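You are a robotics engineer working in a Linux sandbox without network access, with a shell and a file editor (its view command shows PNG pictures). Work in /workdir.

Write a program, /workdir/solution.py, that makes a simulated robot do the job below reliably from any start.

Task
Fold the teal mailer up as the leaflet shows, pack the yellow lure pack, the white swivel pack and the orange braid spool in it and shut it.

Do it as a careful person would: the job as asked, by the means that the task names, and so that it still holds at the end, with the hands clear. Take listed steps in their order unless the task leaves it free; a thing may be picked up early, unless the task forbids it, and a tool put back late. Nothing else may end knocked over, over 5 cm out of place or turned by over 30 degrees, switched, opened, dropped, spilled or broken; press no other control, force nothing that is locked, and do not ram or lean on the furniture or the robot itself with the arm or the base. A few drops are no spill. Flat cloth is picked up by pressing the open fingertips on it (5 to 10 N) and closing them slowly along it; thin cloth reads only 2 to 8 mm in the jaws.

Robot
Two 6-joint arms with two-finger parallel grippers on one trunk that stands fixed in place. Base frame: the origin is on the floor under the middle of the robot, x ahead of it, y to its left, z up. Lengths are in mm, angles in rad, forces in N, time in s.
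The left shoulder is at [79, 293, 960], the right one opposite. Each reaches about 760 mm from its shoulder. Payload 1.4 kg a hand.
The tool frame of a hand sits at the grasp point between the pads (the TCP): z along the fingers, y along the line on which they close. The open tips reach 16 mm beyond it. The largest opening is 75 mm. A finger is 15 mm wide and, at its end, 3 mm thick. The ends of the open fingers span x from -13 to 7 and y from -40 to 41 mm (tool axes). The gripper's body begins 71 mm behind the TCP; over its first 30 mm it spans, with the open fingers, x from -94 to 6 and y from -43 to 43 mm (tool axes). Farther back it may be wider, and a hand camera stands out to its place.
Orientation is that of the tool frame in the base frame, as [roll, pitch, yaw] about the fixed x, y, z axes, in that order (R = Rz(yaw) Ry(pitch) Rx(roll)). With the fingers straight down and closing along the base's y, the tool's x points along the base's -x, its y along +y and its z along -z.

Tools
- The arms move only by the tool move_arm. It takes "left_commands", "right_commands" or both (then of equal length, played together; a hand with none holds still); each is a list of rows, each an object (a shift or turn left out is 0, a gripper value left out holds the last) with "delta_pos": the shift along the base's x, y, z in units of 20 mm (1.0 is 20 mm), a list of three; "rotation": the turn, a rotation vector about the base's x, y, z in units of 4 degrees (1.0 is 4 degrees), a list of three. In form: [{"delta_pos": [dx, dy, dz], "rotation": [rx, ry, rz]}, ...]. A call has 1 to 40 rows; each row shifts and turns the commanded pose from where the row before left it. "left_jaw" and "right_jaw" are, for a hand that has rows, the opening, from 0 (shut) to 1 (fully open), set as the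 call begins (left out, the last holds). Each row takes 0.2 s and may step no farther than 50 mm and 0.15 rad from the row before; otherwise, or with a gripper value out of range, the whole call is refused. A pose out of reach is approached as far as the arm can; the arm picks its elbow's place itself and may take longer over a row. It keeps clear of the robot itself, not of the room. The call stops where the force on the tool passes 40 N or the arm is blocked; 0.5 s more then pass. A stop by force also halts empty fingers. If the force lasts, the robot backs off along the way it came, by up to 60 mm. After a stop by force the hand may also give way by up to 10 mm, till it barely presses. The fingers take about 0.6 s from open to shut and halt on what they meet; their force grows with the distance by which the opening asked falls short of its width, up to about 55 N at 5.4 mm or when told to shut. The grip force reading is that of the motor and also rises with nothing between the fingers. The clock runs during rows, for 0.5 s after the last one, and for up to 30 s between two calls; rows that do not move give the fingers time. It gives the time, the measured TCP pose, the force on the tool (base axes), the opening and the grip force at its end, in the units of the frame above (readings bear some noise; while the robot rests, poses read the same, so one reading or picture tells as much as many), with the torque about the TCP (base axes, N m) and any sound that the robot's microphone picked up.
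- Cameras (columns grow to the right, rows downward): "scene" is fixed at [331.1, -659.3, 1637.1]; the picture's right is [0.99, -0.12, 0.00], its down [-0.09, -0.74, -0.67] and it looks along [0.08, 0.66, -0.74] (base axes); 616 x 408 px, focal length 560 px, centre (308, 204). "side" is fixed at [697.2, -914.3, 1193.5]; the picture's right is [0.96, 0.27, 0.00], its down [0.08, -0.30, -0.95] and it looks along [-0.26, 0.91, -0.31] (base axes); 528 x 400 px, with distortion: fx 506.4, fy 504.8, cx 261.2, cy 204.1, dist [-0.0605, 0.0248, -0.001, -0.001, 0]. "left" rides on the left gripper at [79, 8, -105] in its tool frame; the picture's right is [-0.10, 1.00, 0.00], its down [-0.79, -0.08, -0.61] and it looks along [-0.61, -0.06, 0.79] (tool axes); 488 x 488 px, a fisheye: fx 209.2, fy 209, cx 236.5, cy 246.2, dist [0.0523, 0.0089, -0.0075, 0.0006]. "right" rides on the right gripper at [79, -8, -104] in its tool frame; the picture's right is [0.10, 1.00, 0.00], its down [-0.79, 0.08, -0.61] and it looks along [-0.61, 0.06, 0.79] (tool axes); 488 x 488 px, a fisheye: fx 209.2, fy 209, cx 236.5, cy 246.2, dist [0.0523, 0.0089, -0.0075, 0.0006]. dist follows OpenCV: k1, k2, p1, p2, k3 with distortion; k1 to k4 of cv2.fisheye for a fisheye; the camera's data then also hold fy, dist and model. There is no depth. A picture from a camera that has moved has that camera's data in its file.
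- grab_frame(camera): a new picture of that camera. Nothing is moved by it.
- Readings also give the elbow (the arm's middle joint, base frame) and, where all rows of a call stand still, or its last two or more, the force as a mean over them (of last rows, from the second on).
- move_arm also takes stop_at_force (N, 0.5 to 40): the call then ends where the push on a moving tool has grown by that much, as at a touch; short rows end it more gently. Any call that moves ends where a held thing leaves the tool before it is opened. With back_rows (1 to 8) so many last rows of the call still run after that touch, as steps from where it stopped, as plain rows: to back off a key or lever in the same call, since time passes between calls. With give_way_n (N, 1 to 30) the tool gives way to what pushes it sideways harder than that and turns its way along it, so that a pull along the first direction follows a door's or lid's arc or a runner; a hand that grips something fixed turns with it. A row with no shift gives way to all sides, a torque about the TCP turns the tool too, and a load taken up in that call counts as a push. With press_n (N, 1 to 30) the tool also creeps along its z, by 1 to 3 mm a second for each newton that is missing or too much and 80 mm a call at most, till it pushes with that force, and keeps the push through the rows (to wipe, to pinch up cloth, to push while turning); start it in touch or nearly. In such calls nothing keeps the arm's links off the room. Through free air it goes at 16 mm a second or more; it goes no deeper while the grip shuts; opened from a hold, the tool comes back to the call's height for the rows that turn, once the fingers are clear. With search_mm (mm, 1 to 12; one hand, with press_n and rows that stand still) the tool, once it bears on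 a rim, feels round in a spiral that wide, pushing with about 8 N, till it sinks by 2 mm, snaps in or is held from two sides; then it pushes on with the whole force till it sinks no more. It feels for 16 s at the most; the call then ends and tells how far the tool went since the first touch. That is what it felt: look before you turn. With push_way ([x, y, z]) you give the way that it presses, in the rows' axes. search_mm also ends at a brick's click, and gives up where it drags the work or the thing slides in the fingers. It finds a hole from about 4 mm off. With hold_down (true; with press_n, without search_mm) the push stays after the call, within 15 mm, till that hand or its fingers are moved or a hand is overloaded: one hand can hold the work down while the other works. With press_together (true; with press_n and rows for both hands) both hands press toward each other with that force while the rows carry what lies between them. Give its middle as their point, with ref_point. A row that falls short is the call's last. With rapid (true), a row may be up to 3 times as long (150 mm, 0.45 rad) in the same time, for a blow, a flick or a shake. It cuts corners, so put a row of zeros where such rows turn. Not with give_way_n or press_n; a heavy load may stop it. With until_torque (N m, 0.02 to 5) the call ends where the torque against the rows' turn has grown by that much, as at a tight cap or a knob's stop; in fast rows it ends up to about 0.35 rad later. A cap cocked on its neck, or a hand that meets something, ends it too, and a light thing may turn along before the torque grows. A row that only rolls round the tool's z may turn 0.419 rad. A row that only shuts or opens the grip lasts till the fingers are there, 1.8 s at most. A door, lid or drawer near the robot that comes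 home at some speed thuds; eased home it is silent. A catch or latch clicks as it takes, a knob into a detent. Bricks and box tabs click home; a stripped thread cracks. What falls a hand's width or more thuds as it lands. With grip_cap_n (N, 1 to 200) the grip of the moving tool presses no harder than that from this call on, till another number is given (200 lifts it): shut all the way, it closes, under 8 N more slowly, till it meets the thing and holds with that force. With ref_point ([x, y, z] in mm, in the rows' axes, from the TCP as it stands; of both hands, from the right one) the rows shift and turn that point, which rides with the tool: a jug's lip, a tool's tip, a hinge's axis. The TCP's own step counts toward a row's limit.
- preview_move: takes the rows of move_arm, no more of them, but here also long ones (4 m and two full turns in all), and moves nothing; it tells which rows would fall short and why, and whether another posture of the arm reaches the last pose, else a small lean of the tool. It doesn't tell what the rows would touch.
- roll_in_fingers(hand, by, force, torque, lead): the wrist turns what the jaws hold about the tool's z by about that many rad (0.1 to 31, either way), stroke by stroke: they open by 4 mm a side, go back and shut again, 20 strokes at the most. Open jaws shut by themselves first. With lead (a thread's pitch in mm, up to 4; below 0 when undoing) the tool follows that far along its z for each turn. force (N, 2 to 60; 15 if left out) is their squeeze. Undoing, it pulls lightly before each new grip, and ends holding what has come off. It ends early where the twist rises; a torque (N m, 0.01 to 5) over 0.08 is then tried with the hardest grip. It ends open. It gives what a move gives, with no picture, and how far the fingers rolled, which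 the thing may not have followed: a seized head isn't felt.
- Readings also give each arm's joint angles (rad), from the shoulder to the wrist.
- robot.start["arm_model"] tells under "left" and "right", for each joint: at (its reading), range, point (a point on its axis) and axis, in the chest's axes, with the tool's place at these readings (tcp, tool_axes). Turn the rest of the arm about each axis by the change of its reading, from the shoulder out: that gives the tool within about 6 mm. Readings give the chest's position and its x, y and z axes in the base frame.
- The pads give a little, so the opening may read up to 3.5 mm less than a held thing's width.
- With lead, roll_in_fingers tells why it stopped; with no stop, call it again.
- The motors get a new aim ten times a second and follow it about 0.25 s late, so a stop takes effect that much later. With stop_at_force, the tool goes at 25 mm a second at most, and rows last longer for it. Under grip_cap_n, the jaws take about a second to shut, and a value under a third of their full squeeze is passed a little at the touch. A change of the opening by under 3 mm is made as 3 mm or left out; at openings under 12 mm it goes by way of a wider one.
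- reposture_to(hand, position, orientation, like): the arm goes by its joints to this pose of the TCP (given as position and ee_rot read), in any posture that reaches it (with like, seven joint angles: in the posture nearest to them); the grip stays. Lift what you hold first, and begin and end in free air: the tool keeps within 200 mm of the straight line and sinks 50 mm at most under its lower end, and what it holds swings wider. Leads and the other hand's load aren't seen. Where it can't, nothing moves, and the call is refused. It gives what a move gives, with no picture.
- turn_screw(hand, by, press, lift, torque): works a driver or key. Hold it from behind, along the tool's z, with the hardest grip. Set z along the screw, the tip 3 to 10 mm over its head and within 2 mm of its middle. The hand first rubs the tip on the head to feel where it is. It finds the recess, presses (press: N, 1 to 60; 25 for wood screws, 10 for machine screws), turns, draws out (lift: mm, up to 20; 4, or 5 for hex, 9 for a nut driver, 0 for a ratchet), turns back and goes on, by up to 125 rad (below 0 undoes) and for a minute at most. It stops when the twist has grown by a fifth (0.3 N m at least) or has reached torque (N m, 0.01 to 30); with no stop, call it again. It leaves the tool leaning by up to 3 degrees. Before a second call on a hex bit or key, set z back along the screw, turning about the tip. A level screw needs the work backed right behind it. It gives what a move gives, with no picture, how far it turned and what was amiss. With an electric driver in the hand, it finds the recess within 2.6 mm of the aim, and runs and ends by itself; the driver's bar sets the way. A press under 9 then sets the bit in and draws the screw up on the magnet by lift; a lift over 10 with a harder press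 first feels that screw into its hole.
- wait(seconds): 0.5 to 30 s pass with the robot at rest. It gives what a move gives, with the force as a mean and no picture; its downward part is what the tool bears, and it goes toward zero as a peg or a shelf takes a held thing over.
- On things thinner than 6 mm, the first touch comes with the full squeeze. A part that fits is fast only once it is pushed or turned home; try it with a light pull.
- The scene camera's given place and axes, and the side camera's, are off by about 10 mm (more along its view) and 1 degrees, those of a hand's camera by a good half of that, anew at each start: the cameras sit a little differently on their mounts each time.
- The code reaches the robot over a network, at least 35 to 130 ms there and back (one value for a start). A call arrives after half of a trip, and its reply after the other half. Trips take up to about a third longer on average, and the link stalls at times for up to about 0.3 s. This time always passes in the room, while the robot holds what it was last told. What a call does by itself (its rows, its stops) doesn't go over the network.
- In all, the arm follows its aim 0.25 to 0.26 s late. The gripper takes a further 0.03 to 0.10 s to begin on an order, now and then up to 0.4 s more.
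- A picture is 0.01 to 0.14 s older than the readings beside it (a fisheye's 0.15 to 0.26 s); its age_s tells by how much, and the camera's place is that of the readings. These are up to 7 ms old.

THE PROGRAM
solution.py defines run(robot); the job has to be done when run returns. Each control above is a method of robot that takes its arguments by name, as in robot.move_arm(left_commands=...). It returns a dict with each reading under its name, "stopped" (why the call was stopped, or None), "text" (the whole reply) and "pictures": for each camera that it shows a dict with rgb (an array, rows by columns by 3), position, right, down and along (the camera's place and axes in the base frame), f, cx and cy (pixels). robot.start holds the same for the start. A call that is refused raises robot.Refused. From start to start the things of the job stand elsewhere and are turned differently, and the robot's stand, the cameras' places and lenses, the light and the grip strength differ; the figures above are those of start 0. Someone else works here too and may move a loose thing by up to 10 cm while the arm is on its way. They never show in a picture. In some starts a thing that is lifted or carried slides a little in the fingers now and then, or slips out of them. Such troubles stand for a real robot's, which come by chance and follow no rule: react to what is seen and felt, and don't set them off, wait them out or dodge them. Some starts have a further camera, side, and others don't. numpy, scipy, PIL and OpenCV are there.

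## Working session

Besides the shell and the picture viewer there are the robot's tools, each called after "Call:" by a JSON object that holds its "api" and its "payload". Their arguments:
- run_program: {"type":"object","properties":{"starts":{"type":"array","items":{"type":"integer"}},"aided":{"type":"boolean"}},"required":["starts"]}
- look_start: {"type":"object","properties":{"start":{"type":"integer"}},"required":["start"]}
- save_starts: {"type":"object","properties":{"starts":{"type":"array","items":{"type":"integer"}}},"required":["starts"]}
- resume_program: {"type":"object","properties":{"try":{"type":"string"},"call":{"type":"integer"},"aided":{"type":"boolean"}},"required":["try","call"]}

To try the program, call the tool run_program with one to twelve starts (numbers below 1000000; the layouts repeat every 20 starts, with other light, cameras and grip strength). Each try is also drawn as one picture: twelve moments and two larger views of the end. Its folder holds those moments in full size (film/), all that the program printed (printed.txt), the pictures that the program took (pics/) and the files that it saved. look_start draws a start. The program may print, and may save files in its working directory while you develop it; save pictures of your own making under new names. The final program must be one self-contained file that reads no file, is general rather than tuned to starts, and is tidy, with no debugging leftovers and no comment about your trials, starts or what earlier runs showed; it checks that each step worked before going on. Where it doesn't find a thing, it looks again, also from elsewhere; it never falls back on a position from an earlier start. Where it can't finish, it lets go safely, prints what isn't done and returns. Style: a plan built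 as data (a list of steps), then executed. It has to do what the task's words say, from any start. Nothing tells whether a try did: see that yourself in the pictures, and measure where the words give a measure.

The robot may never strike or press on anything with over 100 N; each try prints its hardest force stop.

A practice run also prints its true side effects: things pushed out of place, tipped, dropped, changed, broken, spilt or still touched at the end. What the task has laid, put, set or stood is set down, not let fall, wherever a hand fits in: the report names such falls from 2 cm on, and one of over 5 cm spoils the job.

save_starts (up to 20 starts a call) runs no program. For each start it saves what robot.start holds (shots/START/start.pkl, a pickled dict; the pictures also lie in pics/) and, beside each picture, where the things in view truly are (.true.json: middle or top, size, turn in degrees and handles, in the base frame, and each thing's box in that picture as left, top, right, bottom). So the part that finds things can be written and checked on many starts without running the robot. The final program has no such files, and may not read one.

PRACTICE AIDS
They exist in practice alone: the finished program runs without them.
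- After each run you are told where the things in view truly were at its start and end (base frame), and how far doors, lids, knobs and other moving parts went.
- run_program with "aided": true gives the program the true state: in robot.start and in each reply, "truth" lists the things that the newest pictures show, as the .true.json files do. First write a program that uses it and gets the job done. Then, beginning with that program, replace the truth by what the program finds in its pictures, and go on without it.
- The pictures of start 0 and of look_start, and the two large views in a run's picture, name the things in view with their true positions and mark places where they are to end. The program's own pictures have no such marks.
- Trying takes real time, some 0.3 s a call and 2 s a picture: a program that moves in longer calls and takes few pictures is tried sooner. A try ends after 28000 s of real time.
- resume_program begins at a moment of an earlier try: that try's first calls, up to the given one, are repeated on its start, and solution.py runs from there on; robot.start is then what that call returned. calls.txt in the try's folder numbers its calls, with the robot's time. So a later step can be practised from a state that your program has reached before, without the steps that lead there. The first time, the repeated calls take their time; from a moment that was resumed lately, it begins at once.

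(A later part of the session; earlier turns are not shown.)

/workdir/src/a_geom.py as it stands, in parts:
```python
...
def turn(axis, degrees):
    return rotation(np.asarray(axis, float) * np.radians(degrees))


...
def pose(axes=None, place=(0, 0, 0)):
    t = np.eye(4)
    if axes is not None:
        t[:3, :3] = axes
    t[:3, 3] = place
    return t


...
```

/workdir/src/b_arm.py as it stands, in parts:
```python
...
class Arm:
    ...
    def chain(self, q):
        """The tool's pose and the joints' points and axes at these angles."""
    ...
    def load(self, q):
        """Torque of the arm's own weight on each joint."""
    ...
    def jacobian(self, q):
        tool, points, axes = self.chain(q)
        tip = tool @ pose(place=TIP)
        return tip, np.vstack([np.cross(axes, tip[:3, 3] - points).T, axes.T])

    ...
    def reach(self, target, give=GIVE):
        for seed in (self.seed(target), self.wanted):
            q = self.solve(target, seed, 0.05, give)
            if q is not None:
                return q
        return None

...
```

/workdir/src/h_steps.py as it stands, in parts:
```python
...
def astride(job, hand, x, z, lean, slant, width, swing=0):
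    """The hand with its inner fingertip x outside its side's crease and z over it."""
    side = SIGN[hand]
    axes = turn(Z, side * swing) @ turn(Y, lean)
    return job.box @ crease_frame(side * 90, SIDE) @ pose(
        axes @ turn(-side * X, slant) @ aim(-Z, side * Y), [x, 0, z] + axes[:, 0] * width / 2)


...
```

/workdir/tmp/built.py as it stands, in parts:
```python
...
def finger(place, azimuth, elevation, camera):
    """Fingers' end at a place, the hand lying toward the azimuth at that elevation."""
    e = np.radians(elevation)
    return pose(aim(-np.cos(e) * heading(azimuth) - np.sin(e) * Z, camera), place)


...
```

Call:
{"api": "run_program", "payload": {"starts": [122,124,127,131,133,139], "aided": true}}

```text
start 122: the program ran to its end; ended at 1117 s after 696 calls; force stops 0; side effects: none; picture: runs/082_start122/film.png
truly, at the start (base frame, mm): teal mailer middle [328.0, 175.0, 741.0], turned -83.0 degrees; yellow lure pack middle [484.0, -202.0, 762.0], turned -102.0 degrees; teal mailer inside top [332.0, 176.0, 743.0], turned -83.0 degrees; white swivel pack middle [345.0, -183.0, 761.0], turned -102.0 degrees; orange braid spool middle [422.0, -168.0, 761.0], turned -102.0 degrees; teal mailer right outer wall middle [344.0, 54.0, 741.0], turned to -0.0 degrees (shut 90.0, open 0.0); teal mailer front wall middle [246.0, 165.0, 741.0], turned to -0.0 degrees (shut 90.0, open 0.0); teal mailer right front ear middle [262.0, 52.0, 741.0], turned to -0.0 degrees (shut 90.0, open 0.0); teal mailer right wall top middle [348.0, 22.0, 741.0], turned to 0.0 degrees (shut 90.0, open 0.0); teal mailer right inner wall middle [352.0, -10.0, 741.0], turned to 0.0 degrees (shut 90.0, open 0.0); order board middle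 [418.0, -188.0, 746.0], turned -102.0 degrees; teal mailer back wall middle [411.0, 186.0, 741.0], turned to -0.0 degrees (shut 90.0, open 0.0); teal mailer right back ear middle [424.0, 73.0, 741.0], turned to 0.0 degrees (shut 90.0, open 0.0); teal mailer left front ear middle [233.0, 278.0, 741.0], turned to -0.0 degrees (shut 90.0, open 0.0); teal mailer left outer wall middle [313.0, 297.0, 741.0], turned to -0.0 degrees (shut 90.0, open 0.0); teal mailer right lid wing middle [505.0, 94.0, 741.0], turned to 0.0 degrees (shut 90.0, open 0.0)
truly, at the end (base frame, mm): teal mailer middle [412.0, 248.0, 741.0], turned -87.0 degrees; yellow lure pack middle [484.0, -202.0, 762.0], turned -102.0 degrees; teal mailer inside top [416.0, 248.0, 743.0], turned -87.0 degrees; white swivel pack middle [345.0, -183.0, 761.0], turned -102.0 degrees; orange braid spool middle [422.0, -168.0, 761.0], turned -102.0 degrees; teal mailer left front ear middle [376.0, 337.0, 770.0], turned to 87.2 degrees (shut 90.0, open 0.0); teal mailer left lid wing middle [471.0, 355.0, 852.0], turned to 0.2 degrees (shut 90.0, open 0.0); teal mailer left inner wall middle [401.0, 435.0, 742.0], turned to -0.1 degrees (shut 90.0, open 0.0); teal mailer left wall top middle [403.0, 403.0, 742.0], turned to -0.1 degrees (shut 90.0, open 0.0); teal mailer left outer wall middle [405.0, 370.0, 742.0], turned to 0.5 degrees (shut 90.0, open 0.0); teal mailer left back ear middle [438.0, 345.0, 770.0], turned to 76.6 degrees (shut 90.0, open 0.0); teal mailer front wall middle [357.0, 245.0, 770.0], turned to 89.0 degrees (shut 90.0, open 0.0); order board middle [418.0, -188.0, 746.0], turned -102.0 degrees; teal mailer tuck flap middle [487.0, 253.0, 928.0], turned to 11.6 degrees (shut 90.0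, open 0.0); teal mailer lid middle [477.0, 252.0, 851.0], turned to -10.0 degrees (shut 90.0, open 0.0); teal mailer back wall middle [466.0, 251.0, 771.0], turned to 88.7 degrees (shut 90.0, open 0.0)
truly, parts that move: teal mailer right outer wall turns from 90 (shut) to 0 (open) degrees: -0 at the start, -1.1 to 90.4 on the way, 89.5 at the end; teal mailer front wall turns from 90 (shut) to 0 (open) degrees: -0 at the start, -0 to 139.6 on the way, 89 at the end; teal mailer right front ear turns from 90 (shut) to 0 (open) degrees: -0 at the start, -10 to 140.3 on the way, 89.5 at the end; teal mailer right wall top turns from 90 (shut) to 0 (open) degrees: 0 at the start, -0.1 to 94.6 on the way, 93.1 at the end; teal mailer right inner wall turns from 90 (shut) to 0 (open) degrees: 0 at the start, 0 to 104.4 on the way, 86.2 at the end; teal mailer back wall turns from 90 (shut) to 0 (open) degrees: -0 at the start, -0 to 158.4 on the way, 88.7 at the end; teal mailer right back ear turns from 90 (shut) to 0 (open) degrees: 0 at the start, -70.2 to 130 on the way, 89.5 at the end; teal mailer left front ear turns from 90 (shut) to 0 (open) degrees: -0 at the start, -10 to 147.2 on the way, 87.2 at the end
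[333.5 169.8 741.4] 6.24 {'left': (16, 0.91, 1.79), 'right': (16, 1.07, 2.41)}
0:111   | 1:180   | Not yet done: bend the front wall's edge up.
Not yet done: bend the front wall's edge up.
2:253  f19 | 3:279  t13 | 4:347  b95 l-10 lbe-40 rbe-40 | 5:397  f83 | 6:438  f89 b85 lfe88 | 7:455  lbe77 | 8:487  rfe83 | 9:504  b78 rbe76 | STOP 544 roll_side:427 squeeze_side:362 stopped in row 2 (right hand): the held thing left the tool; the commanded pose is now the
SOUND 550 click, click
STOP 561 roll_side:428 press_rim:394 stopped in row 5 (right hand): the arm was blocked; the commanded pose is now the measured
Trouble trying to roll the right side over its ears: the arm was stopped: stopped in row 5 (right hand): the arm was blocked; the commanded pose is now the measured one.
STOP 619 roll_side:428 press_rim:394 stopped in row 5 (right hand): the arm was blocked; the commanded pose is now the measured
Trouble trying to roll the right side over its ears: the arm was stopped: stopped in row 5 (right hand): the arm was blocked; the commanded pose is now the measured one.
STOP 677 roll_side:428 press_rim:394 stopped in row 5 (right hand): the arm was blocked; the commanded pose is now the measured
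Trouble trying to roll the right side over its ears: the arm was stopped: stopped in row 5 (right hand): the arm was blocked; the commanded pose is now the measured one.
10:678 FAILED roll the right side over its ears b89 rfe90 rbe90 ro90 rr93 ri86 | 728 s

start 124: the program ran to its end; ended at 1085 s after 628 calls; force stops 0; side effects: none; picture: runs/082_start124/film.png
truly, at the start (base frame, mm): teal mailer middle [342.0, 175.0, 741.0], turned -94.0 degrees; yellow lure pack middle [467.0, -178.0, 762.0], turned -77.0 degrees; teal mailer inside top [346.0, 175.0, 743.0], turned -94.0 degrees; white swivel pack middle [333.0, -219.0, 761.0], turned -77.0 degrees; orange braid spool middle [396.0, -174.0, 761.0], turned -77.0 degrees; order board middle [401.0, -193.0, 746.0], turned -77.0 degrees; teal mailer front wall middle [259.0, 180.0, 741.0], turned to 0.0 degrees (shut 90.0, open 0.0); teal mailer right inner wall middle [330.0, -11.0, 741.0], turned to 0.0 degrees (shut 90.0, open 0.0); teal mailer right front ear middle [253.0, 67.0, 741.0], turned to -0.0 degrees (shut 90.0, open 0.0); teal mailer right outer wall middle [334.0, 53.0, 741.0], turned to -0.0 degrees (shut 90.0, open 0.0); teal mailer right wall top middle [332.0, 20.0, 741.0], turned to 0.0 degrees (shut 90.0, open 0.0); teal mailer back wall middle [425.0, 170.0, 741.0], turned to -0.0 degrees (shut 90.0, open 0.0); teal mailer right back ear middle [416.0, 56.0, 741.0], turned to 0.0 degrees (shut 90.0, open 0.0); teal mailer left front ear middle [267.0, 293.0, 741.0], turned to -0.0 degrees (shut 90.0, open 0.0); teal mailer left outer wall middle [349.0, 297.0, 741.0], turned to -0.0 degrees (shut 90.0, open 0.0); teal mailer left back ear middle [430.0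, 283.0, 741.0], turned to 0.0 degrees (shut 90.0, open 0.0)
truly, at the end (base frame, mm): teal mailer middle [435.0, 254.0, 741.0], turned -88.0 degrees; yellow lure pack middle [467.0, -178.0, 762.0], turned -77.0 degrees; teal mailer inside top [439.0, 254.0, 743.0], turned -88.0 degrees; white swivel pack middle [333.0, -219.0, 761.0], turned -77.0 degrees; orange braid spool middle [396.0, -174.0, 761.0], turned -77.0 degrees; teal mailer left front ear middle [400.0, 345.0, 770.0], turned to 84.6 degrees (shut 90.0, open 0.0); teal mailer left lid wing middle [497.0, 360.0, 851.0], turned to 0.1 degrees (shut 90.0, open 0.0); teal mailer left inner wall middle [427.0, 440.0, 742.0], turned to -0.0 degrees (shut 90.0, open 0.0); teal mailer left wall top middle [429.0, 409.0, 742.0], turned to -0.0 degrees (shut 90.0, open 0.0); teal mailer left outer wall middle [430.0, 376.0, 742.0], turned to 0.5 degrees (shut 90.0, open 0.0); teal mailer left back ear middle [463.0, 349.0, 770.0], turned to 81.5 degrees (shut 90.0, open 0.0); order board middle [401.0, -193.0, 746.0], turned -77.0 degrees; teal mailer front wall middle [380.0, 252.0, 770.0], turned to 87.9 degrees (shut 90.0, open 0.0); teal mailer tuck flap middle [511.0, 257.0, 927.0], turned to 15.6 degrees (shut 90.0, open 0.0); teal mailer lid middle [502.0, 257.0, 851.0], turned to -10.9 degrees (shut 90.0, open 0.0); teal mailer back wall middle [490.0, 256.0, 771.0], turned to 88.6 degrees (shut 90.0, open 0.0)
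truly, parts that move: teal mailer front wall turns from 90 (shut) to 0 (open) degrees: 0 at the start, 0 to 140.5 on the way, 87.9 at the end; teal mailer right inner wall turns from 90 (shut) to 0 (open) degrees: 0 at the start, 0 to 111 on the way, 87.3 at the end; teal mailer right front ear turns from 90 (shut) to 0 (open) degrees: -0 at the start, -11.7 to 134.8 on the way, 89.4 at the end; teal mailer right outer wall turns from 90 (shut) to 0 (open) degrees: -0 at the start, -0 to 90.5 on the way, 89.5 at the end; teal mailer right wall top turns from 90 (shut) to 0 (open) degrees: 0 at the start, 0 to 98.9 on the way, 92 at the end; teal mailer back wall turns from 90 (shut) to 0 (open) degrees: -0 at the start, -0 to 159.3 on the way, 88.6 at the end; teal mailer right back ear turns from 90 (shut) to 0 (open) degrees: 0 at the start, -72.9 to 134.6 on the way, 89.5 at the end; teal mailer left front ear turns from 90 (shut) to 0 (open) degrees: -0 at the start, -11.7 to 143.1 on the way, 84.6 at the end
[339.2 172.8 741.4] -3.91 {'left': (15, 0.76, 1.75), 'right': (14, 0.83, 1.46)}
0:102   | 1:161   | 2:183  f11 | 3:209  t13 | 4:277  b95 l-11 lbe-41 rbe-41 | 5:324  f84 b91 | 6:362  f88 lfe85 | 7:379  b82 lbe82 | 8:411  rfe80 | 9:428  rbe80 | STOP 466 roll_side:427 squeeze_side:362 stopped in row 2 (right hand): the held thing left the tool; the commanded pose is now the
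STOP 471 roll_side:427 squeeze_side:364 stopped in row 2 (right hand): the held thing left the tool; the commanded pose is now the
STOP 480 roll_side:427 squeeze_side:367 stopped in row 3 (right hand): the held thing left the tool; the commanded pose is now the
SOUND 488 click, click
STOP 499 roll_side:428 press_rim:394 stopped in row 5 (right hand): the arm was blocked; the commanded pose is now the measured
Trouble trying to roll the right side over its ears: the arm was stopped: stopped in row 5 (right hand): the arm was blocked; the commanded pose is now the measured one.
STOP 551 roll_side:428 press_rim:394 stopped in row 5 (right hand): the arm was blocked; the commanded pose is now the measured
Trouble trying to roll the right side over its ears: the arm was stopped: stopped in row 5 (right hand): the arm was blocked; the commanded pose is now the measured one.
STOP 595 roll_side:427 squeeze_side:367 stopped in row 3 (right hand): the held thing left the tool; the commanded pose is now the
STOP 609 roll_side:428 press_rim:394 stopped in row 5 (right hand): the arm was blocked; the commanded pose is now the measured
Trouble trying to roll the right side over its ears: the arm was stopped: stopped in row 5 (right hand): the arm was blocked; the commanded pose is now the measured one.
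10:610 FAILED roll the right side over its ears b89 rfe90 rbe90 ro90 rr92 ri87 | 723 s

start 127: the program ran to its end; ended at 1147 s after 735 calls; force stops 1, the hardest at 40 N; side effects: none; picture: runs/082_start127/film.png
truly, at the start (base frame, mm): teal mailer middle [384.0, 162.0, 741.0], turned -79.0 degrees; yellow lure pack middle [497.0, -206.0, 762.0], turned -102.0 degrees; teal mailer inside top [388.0, 162.0, 743.0], turned -79.0 degrees; white swivel pack middle [358.0, -187.0, 761.0], turned -102.0 degrees; orange braid spool middle [435.0, -172.0, 761.0], turned -102.0 degrees; teal mailer front wall middle [303.0, 145.0, 741.0], turned to 0.0 degrees (shut 90.0, open 0.0); teal mailer left outer wall middle [360.0, 282.0, 741.0], turned to -0.0 degrees (shut 90.0, open 0.0); teal mailer left front ear middle [281.0, 257.0, 741.0], turned to -0.0 degrees (shut 90.0, open 0.0); teal mailer back wall middle [465.0, 178.0, 741.0], turned to -0.0 degrees (shut 90.0, open 0.0); order board middle [431.0, -192.0, 746.0], turned -102.0 degrees; teal mailer left wall top middle [353.0, 314.0, 741.0], turned to 0.0 degrees (shut 90.0, open 0.0); teal mailer left back ear middle [442.0, 289.0, 741.0], turned to 0.0 degrees (shut 90.0, open 0.0); teal mailer right front ear middle [326.0, 34.0, 741.0], turned to -0.0 degrees (shut 90.0, open 0.0); teal mailer right outer wall middle [408.0, 42.0, 741.0], turned to -0.0 degrees (shut 90.0, open 0.0); teal mailer right inner wall middle [420.0, -21.0, 741.0], turned to 0.0 degrees (shut 90.0, open 0.0); teal mailer left inner wall middle [347.0, 345.0, 741.0], turned to 0.0 degrees (shut 90.0, open 0.0)
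truly, at the end (base frame, mm): teal mailer middle [437.0, 248.0, 741.0], turned -90.0 degrees; yellow lure pack middle [497.0, -206.0, 762.0], turned -102.0 degrees; teal mailer inside top [441.0, 248.0, 743.0], turned -90.0 degrees; white swivel pack middle [358.0, -187.0, 761.0], turned -102.0 degrees; orange braid spool middle [435.0, -172.0, 761.0], turned -102.0 degrees; teal mailer left front ear middle [405.0, 340.0, 770.0], turned to 84.3 degrees (shut 90.0, open 0.0); teal mailer left lid wing middle [502.0, 352.0, 851.0], turned to 0.1 degrees (shut 90.0, open 0.0); teal mailer left inner wall middle [436.0, 435.0, 742.0], turned to -0.1 degrees (shut 90.0, open 0.0); teal mailer left wall top middle [436.0, 403.0, 742.0], turned to -0.1 degrees (shut 90.0, open 0.0); teal mailer left outer wall middle [436.0, 371.0, 742.0], turned to 0.4 degrees (shut 90.0, open 0.0); teal mailer left back ear middle [468.0, 344.0, 770.0], turned to 75.5 degrees (shut 90.0, open 0.0); teal mailer front wall middle [382.0, 248.0, 770.0], turned to 88.2 degrees (shut 90.0, open 0.0); order board middle [431.0, -192.0, 746.0], turned -102.0 degrees; teal mailer tuck flap middle [513.0, 248.0, 928.0], turned to 12.0 degrees (shut 90.0, open 0.0); teal mailer lid middle [502.0, 248.0, 851.0], turned to -10.3 degrees (shut 90.0, open 0.0); teal mailer back wall middle [491.0, 248.0, 771.0], turned to 88.8 degrees (shut 90.0, open 0.0)
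truly, parts that move: teal mailer front wall turns from 90 (shut) to 0 (open) degrees: 0 at the start, 0 to 138 on the way, 88.2 at the end; teal mailer left outer wall turns from 90 (shut) to 0 (open) degrees: -0 at the start, -0.1 to 2.3 on the way, 0.4 at the end; teal mailer left front ear turns from 90 (shut) to 0 (open) degrees: -0 at the start, -6.6 to 142.8 on the way, 84.3 at the end; teal mailer back wall turns from 90 (shut) to 0 (open) degrees: -0 at the start, -0.1 to 158.9 on the way, 88.8 at the end; teal mailer left wall top turns from 90 (shut) to 0 (open) degrees: 0 at the start, -0.1 to 0 on the way, -0.1 at the end; teal mailer left back ear turns from 90 (shut) to 0 (open) degrees: 0 at the start, -71.7 to 128.1 on the way, 75.5 at the end; teal mailer right front ear turns from 90 (shut) to 0 (open) degrees: -0 at the start, -6.6 to 137.2 on the way, 89.4 at the end; teal mailer right outer wall turns from 90 (shut) to 0 (open) degrees: -0 at the start, -0.3 to 90.5 on the way, 89.5 at the end
 limit at 40 N (the readings
Trouble trying to bend the front wall's edge up: the arm was stopped: stopped in row 1 (left hand): the force on the tool passed its limit at 40 N (the readings are from after the stop); the commanded pose is now the measured one.
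Not yet done: bend the front wall's edge up.
2:262  f19 | 3:288  t13 | 4:358  b95 l-11 lbe-41 rbe-41 | 5:411  f82 b90 | 6:456  f89 lfe85 | 7:474  lbe76 | 8:510  rfe81 | 9:527  b80 rbe79 | STOP 564 roll_side:427 squeeze_side:361 stopped in row 2 (right hand): the held thing left the tool; the commanded pose is now the
STOP 571 roll_side:427 squeeze_side:365 stopped in row 1 (right hand): the held thing left the tool; the commanded pose is now the
STOP 574 roll_side:427 squeeze_side:367 stopped in row 3 (right hand): the held thing left the tool; the commanded pose is now the
STOP 575 roll_side:427 squeeze_side:367 stopped in row 1 (right hand): the held thing left the tool; the commanded pose is now the
STOP 576 roll_side:427 squeeze_side:367 stopped in row 1 (right hand): the held thing left the tool; the commanded pose is now the
STOP 579 roll_side:427 squeeze_side:367 stopped in row 2 (right hand): the held thing left the tool; the commanded pose is now the
STOP 580 roll_side:427 squeeze_side:367 stopped in row 2 (right hand): the held thing left the tool; the commanded pose is now the
SOUND 585 click, click
STOP 596 roll_side:428 press_rim:394 stopped in row 5 (right hand): the arm was blocked; the commanded pose is now the measured
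Trouble trying to roll the right side over its ears: the arm was stopped: stopped in row 5 (right hand): the arm was blocked; the commanded pose is now the measured one.
STOP 642 roll_side:427 squeeze_side:367 stopped in row 3 (right hand): the held thing left the tool; the commanded pose is now the
STOP 656 roll_side:428 press_rim:394 stopped in row 5 (right hand): the arm was blocked; the commanded pose is now the measured
Trouble trying to roll the right side over its ears: the arm was stopped: stopped in row 5 (right hand): the arm was blocked; the commanded pose is now the measured one.
STOP 716 roll_side:428 press_rim:394 stopped in row 5 (right hand): the arm was blocked; the commanded pose is now the measured
Trouble trying to roll the right side over its ears: the arm was stopped: stopped in row 5 (right hand): the arm was blocked; the commanded pose is now the measured one.
10:717 FAILED roll the right side over its ears b89 rfe90 rbe90 ro90 rr91 ri88 | 750 s

start 131: the program ran to its end; ended at 1060 s after 654 calls; force stops 0; side effects: none; picture: runs/082_start131/film.png
truly, at the start (base frame, mm): teal mailer middle [358.0, 124.0, 741.0], turned -65.0 degrees; yellow lure pack middle [460.0, -191.0, 762.0], turned -97.0 degrees; teal mailer inside top [362.0, 126.0, 743.0], turned -65.0 degrees; white swivel pack middle [320.0, -184.0, 761.0], turned -97.0 degrees; orange braid spool middle [395.0, -163.0, 761.0], turned -97.0 degrees; teal mailer front wall middle [283.0, 89.0, 741.0], turned to 0.0 degrees (shut 90.0, open 0.0); teal mailer right front ear middle [333.0, -14.0, 741.0], turned to -0.0 degrees (shut 90.0, open 0.0); teal mailer left front ear middle [235.0, 192.0, 741.0], turned to -0.0 degrees (shut 90.0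, open 0.0); teal mailer right outer wall middle [411.0, 14.0, 741.0], turned to -0.0 degrees (shut 90.0, open 0.0); teal mailer back wall middle [433.0, 160.0, 741.0], turned to -0.0 degrees (shut 90.0, open 0.0); teal mailer left outer wall middle [305.0, 235.0, 741.0], turned to -0.0 degrees (shut 90.0, open 0.0); teal mailer right wall top middle [424.0, -16.0, 741.0], turned to 0.0 degrees (shut 90.0, open 0.0); teal mailer right back ear middle [480.0, 57.0, 741.0], turned to 0.0 degrees (shut 90.0, open 0.0); teal mailer left wall top middle [291.0, 264.0, 741.0], turned to 0.0 degrees (shut 90.0, open 0.0); teal mailer left back ear middle [383.0, 262.0, 741.0], turned to 0.0 degrees (shut 90.0, open 0.0); teal mailer right inner wall middle [438.0, -44.0, 741.0], turned to 0.0 degrees (shut 90.0, open 0.0)
truly, at the end (base frame, mm): teal mailer middle [416.0, 244.0, 741.0], turned -88.0 degrees; yellow lure pack middle [460.0, -191.0, 762.0], turned -97.0 degrees; teal mailer inside top [420.0, 244.0, 743.0], turned -88.0 degrees; white swivel pack middle [320.0, -184.0, 761.0], turned -97.0 degrees; orange braid spool middle [395.0, -163.0, 761.0], turned -97.0 degrees; teal mailer left front ear middle [382.0, 336.0, 770.0], turned to 84.4 degrees (shut 90.0, open 0.0); teal mailer left lid wing middle [479.0, 349.0, 851.0], turned to 0.4 degrees (shut 90.0, open 0.0); teal mailer left inner wall middle [411.0, 431.0, 742.0], turned to -0.0 degrees (shut 90.0, open 0.0); teal mailer left wall top middle [411.0, 399.0, 742.0], turned to -0.1 degrees (shut 90.0, open 0.0); teal mailer left outer wall middle [412.0, 367.0, 742.0], turned to 0.5 degrees (shut 90.0, open 0.0); teal mailer left back ear middle [445.0, 340.0, 770.0], turned to 76.6 degrees (shut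 90.0, open 0.0); teal mailer front wall middle [361.0, 243.0, 770.0], turned to 88.7 degrees (shut 90.0, open 0.0); order board middle [393.0, -183.0, 746.0], turned -97.0 degrees; teal mailer tuck flap middle [494.0, 246.0, 927.0], turned to 11.5 degrees (shut 90.0, open 0.0); teal mailer lid middle [482.0, 246.0, 851.0], turned to -11.0 degrees (shut 90.0, open 0.0); teal mailer back wall middle [470.0, 246.0, 771.0], turned to 88.7 degrees (shut 90.0, open 0.0)
truly, parts that move: teal mailer front wall turns from 90 (shut) to 0 (open) degrees: 0 at the start, 0 to 139.4 on the way, 88.7 at the end; teal mailer right front ear turns from 90 (shut) to 0 (open) degrees: -0 at the start, -9.5 to 139.6 on the way, 89.5 at the end; teal mailer left front ear turns from 90 (shut) to 0 (open) degrees: -0 at the start, -9.5 to 142.7 on the way, 84.4 at the end; teal mailer right outer wall turns from 90 (shut) to 0 (open) degrees: -0 at the start, -0.3 to 90.4 on the way, 89.5 at the end; teal mailer back wall turns from 90 (shut) to 0 (open) degrees: -0 at the start, -0.1 to 159.5 on the way, 88.7 at the end; teal mailer left outer wall turns from 90 (shut) to 0 (open) degrees: -0 at the start, -0.2 to 2.3 on the way, 0.5 at the end; teal mailer right wall top turns from 90 (shut) to 0 (open) degrees: 0 at the start, -0.1 to 98.1 on the way, 92.7 at the end; teal mailer right back ear turns from 90 (shut) to 0 (open) degrees: 0 at the start, -73.7 to 132.8 on the way, 89.5 at the end
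[364.  121.  741.4] 25.35 {'left': (16, 0.91, 2.69), 'right': (16, 0.97, 3.42)}
0:111   | 1:178   | 2:202  f16 | 3:226  t13 | 4:292  b96 l-11 lbe-42 rbe-42 | 5:343  f83 b91 | 6:384  f89 lfe85 | 7:401  b86 lbe77 | 8:437  rfe83 | 9:454  rbe79 | STOP 493 roll_side:427 squeeze_side:361 stopped in row 2 (right hand): the held thing left the tool; the commanded pose is now the
STOP 500 roll_side:427 squeeze_side:370 stopped in row 2 (right hand): the held thing left the tool; the commanded pose is now the
SOUND 507 click, click
STOP 518 roll_side:428 press_rim:394 stopped in row 5 (right hand): the arm was blocked; the commanded pose is now the measured
Trouble trying to roll the right side over its ears: the arm was stopped: stopped in row 5 (right hand): the arm was blocked; the commanded pose is now the measured one.
STOP 576 roll_side:428 press_rim:394 stopped in row 5 (right hand): the arm was blocked; the commanded pose is now the measured
Trouble trying to roll the right side over its ears: the arm was stopped: stopped in row 5 (right hand): the arm was blocked; the commanded pose is now the measured one.
STOP 634 roll_side:428 press_rim:394 stopped in row 5 (right hand): the arm was blocked; the commanded pose is now the measured
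Trouble trying to roll the right side over its ears: the arm was stopped: stopped in row 5 (right hand): the arm was blocked; the commanded pose is now the measured one.
10:635 FAILED roll the right side over its ears rfe90 rbe90 ro90 rr93 ri86 | 701 s

start 133: the program ran to its end; ended at 1076 s after 663 calls; force stops 0; side effects: none; picture: runs/082_start133/film.png
truly, at the start (base frame, mm): teal mailer middle [367.0, 193.0, 741.0], turned -112.0 degrees; yellow lure pack middle [489.0, -179.0, 762.0], turned -85.0 degrees; teal mailer inside top [371.0, 192.0, 743.0], turned -112.0 degrees; white swivel pack middle [351.0, -202.0, 761.0], turned -85.0 degrees; orange braid spool middle [420.0, -166.0, 761.0], turned -85.0 degrees; order board middle [422.0, -186.0, 746.0], turned -85.0 degrees; teal mailer right front ear middle [248.0, 120.0, 741.0], turned to -0.0 degrees (shut 90.0, open 0.0); teal mailer front wall middle [291.0, 225.0, 741.0], turned to 0.0 degrees (shut 90.0, open 0.0); teal mailer right outer wall middle [320.0, 80.0, 741.0], turned to -0.0 degrees (shut 90.0, open 0.0); teal mailer right wall top middle [308.0, 50.0, 741.0], turned to 0.0 degrees (shut 90.0, open 0.0); teal mailer right inner wall middle [296.0, 21.0, 741.0], turned to 0.0 degrees (shut 90.0, open 0.0); teal mailer right back ear middle [399.0, 57.0, 741.0], turned to 0.0 degrees (shut 90.0, open 0.0); teal mailer back wall middle [444.0, 162.0, 741.0], turned to -0.0 degrees (shut 90.0, open 0.0); teal mailer left front ear middle [335.0, 330.0, 741.0], turned to -0.0 degrees (shut 90.0, open 0.0); teal mailer left outer wall middle [414.0, 307.0, 741.0], turned to -0.0 degrees (shut 90.0, open 0.0); teal mailer right lid wing middle [480.0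, 35.0, 741.0], turned to 0.0 degrees (shut 90.0, open 0.0)
truly, at the end (base frame, mm): teal mailer middle [434.0, 231.0, 741.0], turned -89.0 degrees; yellow lure pack middle [489.0, -179.0, 762.0], turned -85.0 degrees; teal mailer inside top [438.0, 231.0, 743.0], turned -89.0 degrees; white swivel pack middle [351.0, -202.0, 761.0], turned -85.0 degrees; orange braid spool middle [420.0, -166.0, 761.0], turned -85.0 degrees; teal mailer left front ear middle [401.0, 322.0, 770.0], turned to 85.0 degrees (shut 90.0, open 0.0); teal mailer left lid wing middle [498.0, 335.0, 851.0], turned to 0.1 degrees (shut 90.0, open 0.0); teal mailer left inner wall middle [430.0, 417.0, 742.0], turned to -0.0 degrees (shut 90.0, open 0.0); teal mailer left wall top middle [431.0, 385.0, 742.0], turned to -0.0 degrees (shut 90.0, open 0.0); teal mailer left outer wall middle [432.0, 353.0, 742.0], turned to 0.5 degrees (shut 90.0, open 0.0); teal mailer left back ear middle [464.0, 327.0, 770.0], turned to 76.2 degrees (shut 90.0, open 0.0); teal mailer front wall middle [379.0, 230.0, 770.0], turned to 88.6 degrees (shut 90.0, open 0.0); teal mailer tuck flap middle [508.0, 232.0, 927.0], turned to 15.9 degrees (shut 90.0, open 0.0); order board middle [422.0, -186.0, 746.0], turned -85.0 degrees; teal mailer lid middle [500.0, 232.0, 851.0], turned to -10.2 degrees (shut 90.0, open 0.0); teal mailer back wall middle [489.0, 232.0, 771.0], turned to 88.7 degrees (shut 90.0, open 0.0)
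truly, parts that move: teal mailer right front ear turns from 90 (shut) to 0 (open) degrees: -0 at the start, -10.8 to 136.7 on the way, 89.5 at the end; teal mailer front wall turns from 90 (shut) to 0 (open) degrees: 0 at the start, 0 to 140 on the way, 88.6 at the end; teal mailer right outer wall turns from 90 (shut) to 0 (open) degrees: -0 at the start, -0.2 to 90.4 on the way, 89.5 at the end; teal mailer right wall top turns from 90 (shut) to 0 (open) degrees: 0 at the start, 0 to 97.7 on the way, 92.8 at the end; teal mailer right inner wall turns from 90 (shut) to 0 (open) degrees: 0 at the start, 0 to 109.9 on the way, 86.5 at the end; teal mailer right back ear turns from 90 (shut) to 0 (open) degrees: 0 at the start, -71 to 132.7 on the way, 89.5 at the end; teal mailer back wall turns from 90 (shut) to 0 (open) degrees: -0 at the start, -0 to 158.7 on the way, 88.7 at the end; teal mailer left front ear turns from 90 (shut) to 0 (open) degrees: -0 at the start, -10.8 to 144.5 on the way, 85 at the end
[355.7 200.9 741.4] -21.68 {'left': (15, 0.91, 2.49), 'right': (16, 1.15, 2.95)}
0:108   | 1:198   | 2:224  f15 | 3:250  t13 | 4:315  b95 l-10 lbe-40 rbe-40 | 5:367  f83 b90 | 6:406  f89 b85 lfe85 | 7:424  lbe77 | 8:456  rfe81 | 9:473  b78 rbe78 | STOP 513 roll_side:427 squeeze_side:362 stopped in row 2 (right hand): the held thing left the tool; the commanded pose is now the
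SOUND 519 click, click
STOP 530 roll_side:428 press_rim:394 stopped in row 5 (right hand): the arm was blocked; the commanded pose is now the measured
Trouble trying to roll the right side over its ears: the arm was stopped: stopped in row 5 (right hand): the arm was blocked; the commanded pose is now the measured one.
STOP 586 roll_side:428 press_rim:394 stopped in row 5 (right hand): the arm was blocked; the commanded pose is now the measured
Trouble trying to roll the right side over its ears: the arm was stopped: stopped in row 5 (right hand): the arm was blocked; the commanded pose is now the measured one.
STOP 644 roll_side:428 press_rim:394 stopped in row 5 (right hand): the arm was blocked; the commanded pose is now the measured
Trouble trying to roll the right side over its ears: the arm was stopped: stopped in row 5 (right hand): the arm was blocked; the commanded pose is now the measured one.
10:645 FAILED roll the right side over its ears b89 rfe90 rbe90 ro90 rr93 ri86 | 701 s

start 139: the program ran to its end; ended at 1121 s after 693 calls; force stops 0; side effects: none; picture: runs/082_start139/film.png
truly, at the start (base frame, mm): teal mailer middle [370.0, 129.0, 741.0], turned -100.0 degrees; yellow lure pack middle [501.0, -157.0, 762.0], turned -74.0 degrees; teal mailer inside top [374.0, 128.0, 743.0], turned -100.0 degrees; white swivel pack middle [369.0, -205.0, 761.0], turned -74.0 degrees; orange braid spool middle [430.0, -156.0, 761.0], turned -74.0 degrees; teal mailer front wall middle [288.0, 144.0, 741.0], turned to 0.0 degrees (shut 90.0, open 0.0); teal mailer left outer wall middle [392.0, 250.0, 741.0], turned to -0.0 degrees (shut 90.0, open 0.0); teal mailer left front ear middle [310.0, 255.0, 741.0], turned to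 -0.0 degrees (shut 90.0, open 0.0); teal mailer back wall middle [452.0, 114.0, 741.0], turned to -0.0 degrees (shut 90.0, open 0.0); teal mailer left wall top middle [397.0, 282.0, 741.0], turned to 0.0 degrees (shut 90.0, open 0.0); teal mailer left back ear middle [470.0, 227.0, 741.0], turned to 0.0 degrees (shut 90.0, open 0.0); teal mailer left inner wall middle [403.0, 313.0, 741.0], turned to 0.0 degrees (shut 90.0, open 0.0); teal mailer right outer wall middle [348.0, 9.0, 741.0], turned to -0.0 degrees (shut 90.0, open 0.0); teal mailer right front ear middle [269.0, 32.0, 741.0], turned to -0.0 degrees (shut 90.0, open 0.0); teal mailer right back ear middle [430.0, 3.0, 741.0], turned to 0.0 degrees (shut 90.0, open 0.0); teal mailer lid middle [532.0, 100.0, 741.0], turned to -0.0 degrees (shut 90.0, open 0.0)
truly, at the end (base frame, mm): teal mailer middle [429.0, 232.0, 741.0], turned -89.0 degrees; yellow lure pack middle [502.0, -158.0, 762.0], turned -74.0 degrees; teal mailer inside top [433.0, 232.0, 743.0], turned -89.0 degrees; white swivel pack middle [369.0, -205.0, 761.0], turned -74.0 degrees; orange braid spool middle [430.0, -157.0, 761.0], turned -74.0 degrees; teal mailer left front ear middle [397.0, 324.0, 770.0], turned to 83.4 degrees (shut 90.0, open 0.0); teal mailer left lid wing middle [493.0, 336.0, 852.0], turned to 0.1 degrees (shut 90.0, open 0.0); teal mailer left inner wall middle [427.0, 419.0, 742.0], turned to -0.0 degrees (shut 90.0, open 0.0); teal mailer left wall top middle [428.0, 387.0, 742.0], turned to -0.0 degrees (shut 90.0, open 0.0); teal mailer left outer wall middle [428.0, 355.0, 742.0], turned to 0.6 degrees (shut 90.0, open 0.0); teal mailer left back ear middle [460.0, 328.0, 770.0], turned to 75.1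 degrees (shut 90.0, open 0.0); teal mailer front wall middle [375.0, 231.0, 770.0], turned to 88.7 degrees (shut 90.0, open 0.0); teal mailer tuck flap middle [503.0, 233.0, 928.0], turned to 12.5 degrees (shut 90.0, open 0.0); teal mailer lid middle [494.0, 233.0, 851.0], turned to -9.3 degrees (shut 90.0, open 0.0); order board middle [436.0, -176.0, 746.0], turned -74.0 degrees; teal mailer back wall middle [484.0, 233.0, 771.0], turned to 88.7 degrees (shut 90.0, open 0.0)
truly, parts that move: teal mailer front wall turns from 90 (shut) to 0 (open) degrees: 0 at the start, 0 to 140 on the way, 88.7 at the end; teal mailer left outer wall turns from 90 (shut) to 0 (open) degrees: -0 at the start, -0.1 to 2.3 on the way, 0.6 at the end; teal mailer left front ear turns from 90 (shut) to 0 (open) degrees: -0 at the start, -10.8 to 142.1 on the way, 83.4 at the end; teal mailer back wall turns from 90 (shut) to 0 (open) degrees: -0 at the start, -0 to 158.1 on the way, 88.7 at the end; teal mailer left wall top turns from 90 (shut) to 0 (open) degrees: 0 at the start, 0 to 0 on the way, -0 at the end; teal mailer left back ear turns from 90 (shut) to 0 (open) degrees: 0 at the start, -69.2 to 127.6 on the way, 75.1 at the end; teal mailer left inner wall turns from 90 (shut) to 0 (open) degrees: 0 at the start, 0 to 0 on the way, -0 at the end; teal mailer right outer wall turns from 90 (shut) to 0 (open) degrees: -0 at the start, -0 to 90.4 on the way, 89.5 at the end
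[364.4 133.6 741.4] -9.4 {'left': (16, 1.0, 3.35), 'right': (16, 1.23, 2.78)}
0:111   | 1:200   | 2:226  f16 | 3:252  t14 | 4:320  b95 l-9 lbe-39 rbe-39 | 5:372  f83 b90 | 6:412  f89 b85 lfe84 | 7:430  lbe76 | 8:462  rfe82 | 9:479  rbe77 | STOP 522 roll_side:427 squeeze_side:367 stopped in row 3 (right hand): the held thing left the tool; the commanded pose is now the
STOP 523 roll_side:427 squeeze_side:367 stopped in row 1 (right hand): the held thing left the tool; the commanded pose is now the
STOP 541 roll_side:427 squeeze_side:367 stopped in row 5 (right hand): the held thing left the tool; the commanded pose is now the
SOUND 544 click, click
STOP 555 roll_side:428 press_rim:394 stopped in row 5 (right hand): the arm was blocked; the commanded pose is now the measured
Trouble trying to roll the right side over its ears: the arm was stopped: stopped in row 5 (right hand): the arm was blocked; the commanded pose is now the measured one.
STOP 615 roll_side:428 press_rim:394 stopped in row 5 (right hand): the arm was blocked; the commanded pose is now the measured
Trouble trying to roll the right side over its ears: the arm was stopped: stopped in row 5 (right hand): the arm was blocked; the commanded pose is now the measured one.
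STOP 674 roll_side:428 press_rim:394 stopped in row 5 (right hand): the arm was blocked; the commanded pose is now the measured
Trouble trying to roll the right side over its ears: the arm was stopped: stopped in row 5 (right hand): the arm was blocked; the commanded pose is now the measured one.
10:675 FAILED roll the right side over its ears rfe90 rbe90 ro90 rr93 ri86 | 736 s
```

```bash
cd /workdir && sed -n '/bend the front/,/bend the tuck/p' runs/082_start122/log.txt | cut -c1-150; sed -n '/bend the front/,/bend the tuck/p' runs/082_start127/log.txt | cut -c1-150 | head -24;  grep -E " rim |press_rim" runs/082_start1*/log.txt | cut -c1-170 | head -8; python - <<'E'
import sys; sys.path.insert(0,'/workdir/dev')
from devlib import *
f=open('runs/082_start122/paths.pkl','rb')
while 1:
    try: r=pickle.load(f)
    except EOFError: break
    if 552<r['n']<561: print(r['n'],r['where'],np.array(r['paths']['right']).round(2).tolist() if r['n']>=559 else np.array(r['paths']['right'])[-1].round(2).tolist())
E
```

```text
== bend the front wall's edge up
. 183 see l start_flap:87   e -9,-4,-1 0,0,-1  box 371,167 104 
. 194 0 l -85,22,2 m -2,-1,3 w70 f -5,-1,23 box 371,166 105 f=2
. 195 3 l -84,23,3 m -1,-1,1 w70 f -5,1,22 box 371,166 105 f=5
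. 196 6 l -83,23,5 m 0,-1,2 w69 f -4,0,25 box 371,166 105 f=8
. 197 10.0 l -81,24,6 m 1,0,1 w69 f -4,2,25 box 371,166 105 f=13
. 198 16.0 l -78,24,9 m 4,-1,0 w56 f -2,0,23 box 372,167 105 f=4
. 199 22.0 l -68,23,8 m 6,-1,-2 w38 f -2,0,24 box 372,166 105 
. 204 see l start_flap:103   e -9,-3,0 0,0,-2 f~3/4 box 372,167 105 
. 207 see l start_flap:87   e -10,-3,-1 0,0,-1  box 372,167 105 
. 218 0 l -85,22,2 m -2,-3,2 w69 f -3,0,23 box 372,165 105 f=6
. 219 3 l -84,22,3 m -1,-2,1 w69 f -4,0,24 box 372,165 105 f=10
. 220 6 l -84,23,5 m -1,-2,1 w68 f -4,0,23 box 372,165 105 f=13
. 221 10.0 l -82,23,7 m 0,-2,1 w68 f -3,0,23 box 372,165 105 f=17
. 222 16.0 l -81,23,10 m 1,-1,1 w68 f -5,1,23 box 372,165 105 f=20
. 223 22.0 l -72,22,11 m 7,-3,-2 w50 f -2,0,22 box 373,164 105 f=4
. 224 28.0 l -56,20,6 m 12,-5,-6 w16 f -1,0,22 box 374,163 105 
. 229 see l start_flap:103   e -9,-3,0 0,0,-1 f~4/4 box 373,163 105 
. 232 see l start_flap:87   e -9,-3,-1 0,0,-1  box 373,163 105 
. 241 0 l -85,22,2 m -5,-2,2 w67 f -4,0,24 box 374,160 105 f=7
. 242 3 l -84,22,4 m -4,-2,2 w67 f -4,-1,24 box 374,160 105 f=10
. 243 6 l -83,23,5 m -3,-1,2 w67 f -4,0,24 box 374,160 105 f=14
. 244 10.0 l -82,23,7 m -2,-1,1 w66 f -4,1,23 box 374,160 105 f=18
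. 245 16.0 l -81,23,10 m -2,-1,1 w66 f -4,0,24 box 374,160 105 f=26
. 246 22.0 l -79,22,13 m -2,-2,1 w65 f -4,1,23 box 374,160 105 f=32
. 247 28.0 l -77,22,16 m -1,-2,1 w64 f -4,1,24 box 374,160 105 f=39
. 253 see l start_flap:103   e -9,-4,0 0,0,-2 f~19/19 box 372,165 105 f=19
== bend the tuck's edge up
== bend the front wall's edge up
. 192 see l start_flap:87   e 3,13,-2 0,0,0  box 392,162 102 
TEXT 202 start_front_wall:107 start_flap:92 t: 277.3
left_position: [384.2, 69.5, 759.1]
left_ee_rot: [-3.128, 0.021, -2.914]
left_ft_force: [1.8, -1.8, 3.4]
left_mean force: [0.99, -1.45, 27.18]
left_torque: [0.13, 0.02, 0.04]
left_gripper_width: 68.8
left_grasp_force: 0.1
left_joint angles: [0.543, 0.817, 0.0, 1.585, 0.714, 1.576, 0.77]
left_elbow: [242.1, 190.0, 1141.1]
right_position: [300.3, -332.2, 945.9]
right_ee_rot: [-3.128, 0.044, 3.128]
right_ft_force: [-0.2, 0.3, -1.0]
right_mean force: [0.4, -0.01, -0.07]
right_torque: [0.03, -0.02, 0.01]
right_gripper_width: 75.1
right_grasp_force: 0.1
right_joint angles: [-0.11, 0.021, 0.0, 1.934, 1.141, 1.58, -0.094]
right_elbow: [84.9, -302.9, 1224.0]
left joints allow a turn about the tool's z of: [2.967, -1.222]
chest position: [-0.0, 0.1, 959.9]
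chest axes: [[1.0, 0.0, 0.0001], [0.0, 1.0, 0.0], [-0.0001, 0.0, 1.0]]
runs/082_start122/log.txt:. 557 see r press_rim:390   e 6,-5,0 0,0,-1 lbe~86/77 ro~89/90 rr~94/80 ri~94/99 box 411,249 2 
runs/082_start122/log.txt:TEXT 561 roll_side:428 press_rim:394 t: 912.9
runs/082_start122/log.txt:. 615 see r press_rim:390   e 6,-6,0 0,0,-1 ro~89/90 ri~94/90 box 412,249 3 
runs/082_start122/log.txt:TEXT 619 roll_side:428 press_rim:394 t: 1000.8
runs/082_start122/log.txt:. 673 see r press_rim:390   e 7,-7,0 0,0,-2 ro~89/90 ri~94/88 box 412,249 4 
runs/082_start122/log.txt:TEXT 677 roll_side:428 press_rim:394 t: 1088.9
runs/082_start124/log.txt:. 495 see r press_rim:390   e -1,-2,0 0,0,0 lbe~89/82 ro~89/90 rr~94/82 ri~94/98 box 426,242 -1 
runs/082_start124/log.txt:TEXT 499 roll_side:428 press_rim:394 t: 881.5
553 roll_side:428 press_rim:388 [1.02, 1.11, 0.73, 0.9, 2.06, 0.9]
554 roll_side:428 press_rim:389 [0.87, 0.74, 1.85, -0.55, 1.55, 1.17]
557 press_rim:392 press:39 [0.87, 0.82, 1.85, -0.63, 1.54, 1.17]
558 press_rim:392 press:40 [0.87, 0.84, 1.85, -0.64, 1.54, 1.17]
559 press_rim:392 press:42 [[0.87, 0.84, 1.85, -0.64, 1.54, 1.17], [0.87, 0.84, 1.85, -0.64, 1.54, 1.17], [0.87, 0.84, 1.85, -0.64, 1.54, 1.17]]
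560 roll_side:428 press_rim:394 [[0.87, 0.84, 1.85, -0.64, 1.54, 1.17], [0.87, 0.84, 1.85, -0.64, 1.54, 1.17], [0.87, 0.84, 1.85, -0.64, 1.54, 1.17], [0.87, 0.84, 1.85, -0.64, 1.54, 1.17]]
```

```bash
cd /workdir && cat > tmp/c2.py <<'E'
import sys; sys.path.insert(0,'/workdir/dev')
from devlib import *
job,n,truth,i=pickle.load(open('runs/082_start122/ck_504.pkl','rb'))
def defl(h,T,F):
    arm=job.rig.arms[h]; q=arm.reach(T)
    if q is None: return None
    torque=arm.jacobian(q)[1][:3].T@(-F*Z)/1e3
    a=q+torque/STIFFNESS+SAG*torque; g=gap(arm.chain(q)[0],arm.chain(a)[0])
    return f'{np.linalg.norm(g[:3]):.0f}mm {np.linalg.norm(g[3:]):.2f}rad', np.round(a-q,2).tolist()
print('back',defl('right',RAISING@finger((-25,0,3.5),170,38,Y),18))
for h in HANDS:
    job.box=STATIONS[h]
    print(h,'old',defl(h,job.box@pose(turn(-Y,35)@aim(-Z,-X),(0,SIGN[h]*90,63)),18))
    for lean,slant,F in ((53,35,15),(48,20,11),(45,15,11),(45,25,10)): print(h,lean,slant,F,defl(h,astride(job,h,-24,55,lean,slant,0),F))
E
python tmp/c2.py; grep -A22 "TEXT 561" runs/082_start122/log.txt | cut -c1-120 | head -12
```

```text
back ('133mm 0.38rad', [0.0, 0.12, 0.07, 0.17, 0.21, -0.06])
left old ('97mm 0.33rad', [0.0, 0.08, 0.07, 0.18, -0.03, 0.0])
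left 53 35 15 ('71mm 0.27rad', [0.0, 0.06, 0.04, 0.15, 0.17, -0.05])
left 48 20 11 ('46mm 0.17rad', [0.0, 0.05, 0.03, 0.03, 0.15, -0.04])
left 45 15 11 ('43mm 0.16rad', [0.0, 0.05, 0.03, 0.01, 0.14, -0.03])
left 45 25 10 ('44mm 0.16rad', [0.0, 0.04, 0.03, 0.06, 0.12, -0.03])
right old ('127mm 0.36rad', [0.0, 0.13, 0.08, 0.14, -0.09, -0.0])
right 53 35 15 ('179mm 0.53rad', [0.0, 0.11, 0.07, 0.34, 0.03, -0.05])
right 48 20 11 ('115mm 0.33rad', [0.0, 0.08, 0.05, 0.2, 0.06, -0.04])
right 45 15 11 ('108mm 0.31rad', [0.0, 0.08, 0.05, 0.17, 0.07, -0.04])
right 45 25 10 ('109mm 0.32rad', [0.0, 0.08, 0.05, 0.19, 0.04, -0.03])
TEXT 561 roll_side:428 press_rim:394 t: 912.9
left_position: [353.3, 306.3, 789.3]
left_ee_rot: [-3.081, 0.478, 1.648]
left_ft_force: [-0.6, 0.7, 1.6]
left_mean force: [-1.39, 1.65, 19.1]
left_torque: [-0.19, -0.1, -0.06]
left_gripper_width: 2.7
left_grasp_force: 58.0
left_joint angles: [-0.147, 0.415, 0.0, 2.142, 0.691, 1.1, -1.681]
left_elbow: [184.9, 318.0, 1201.8]
right_position: [398.1, 174.9, 814.0]
right_ee_rot: [2.091, 0.337, 2.674]
```

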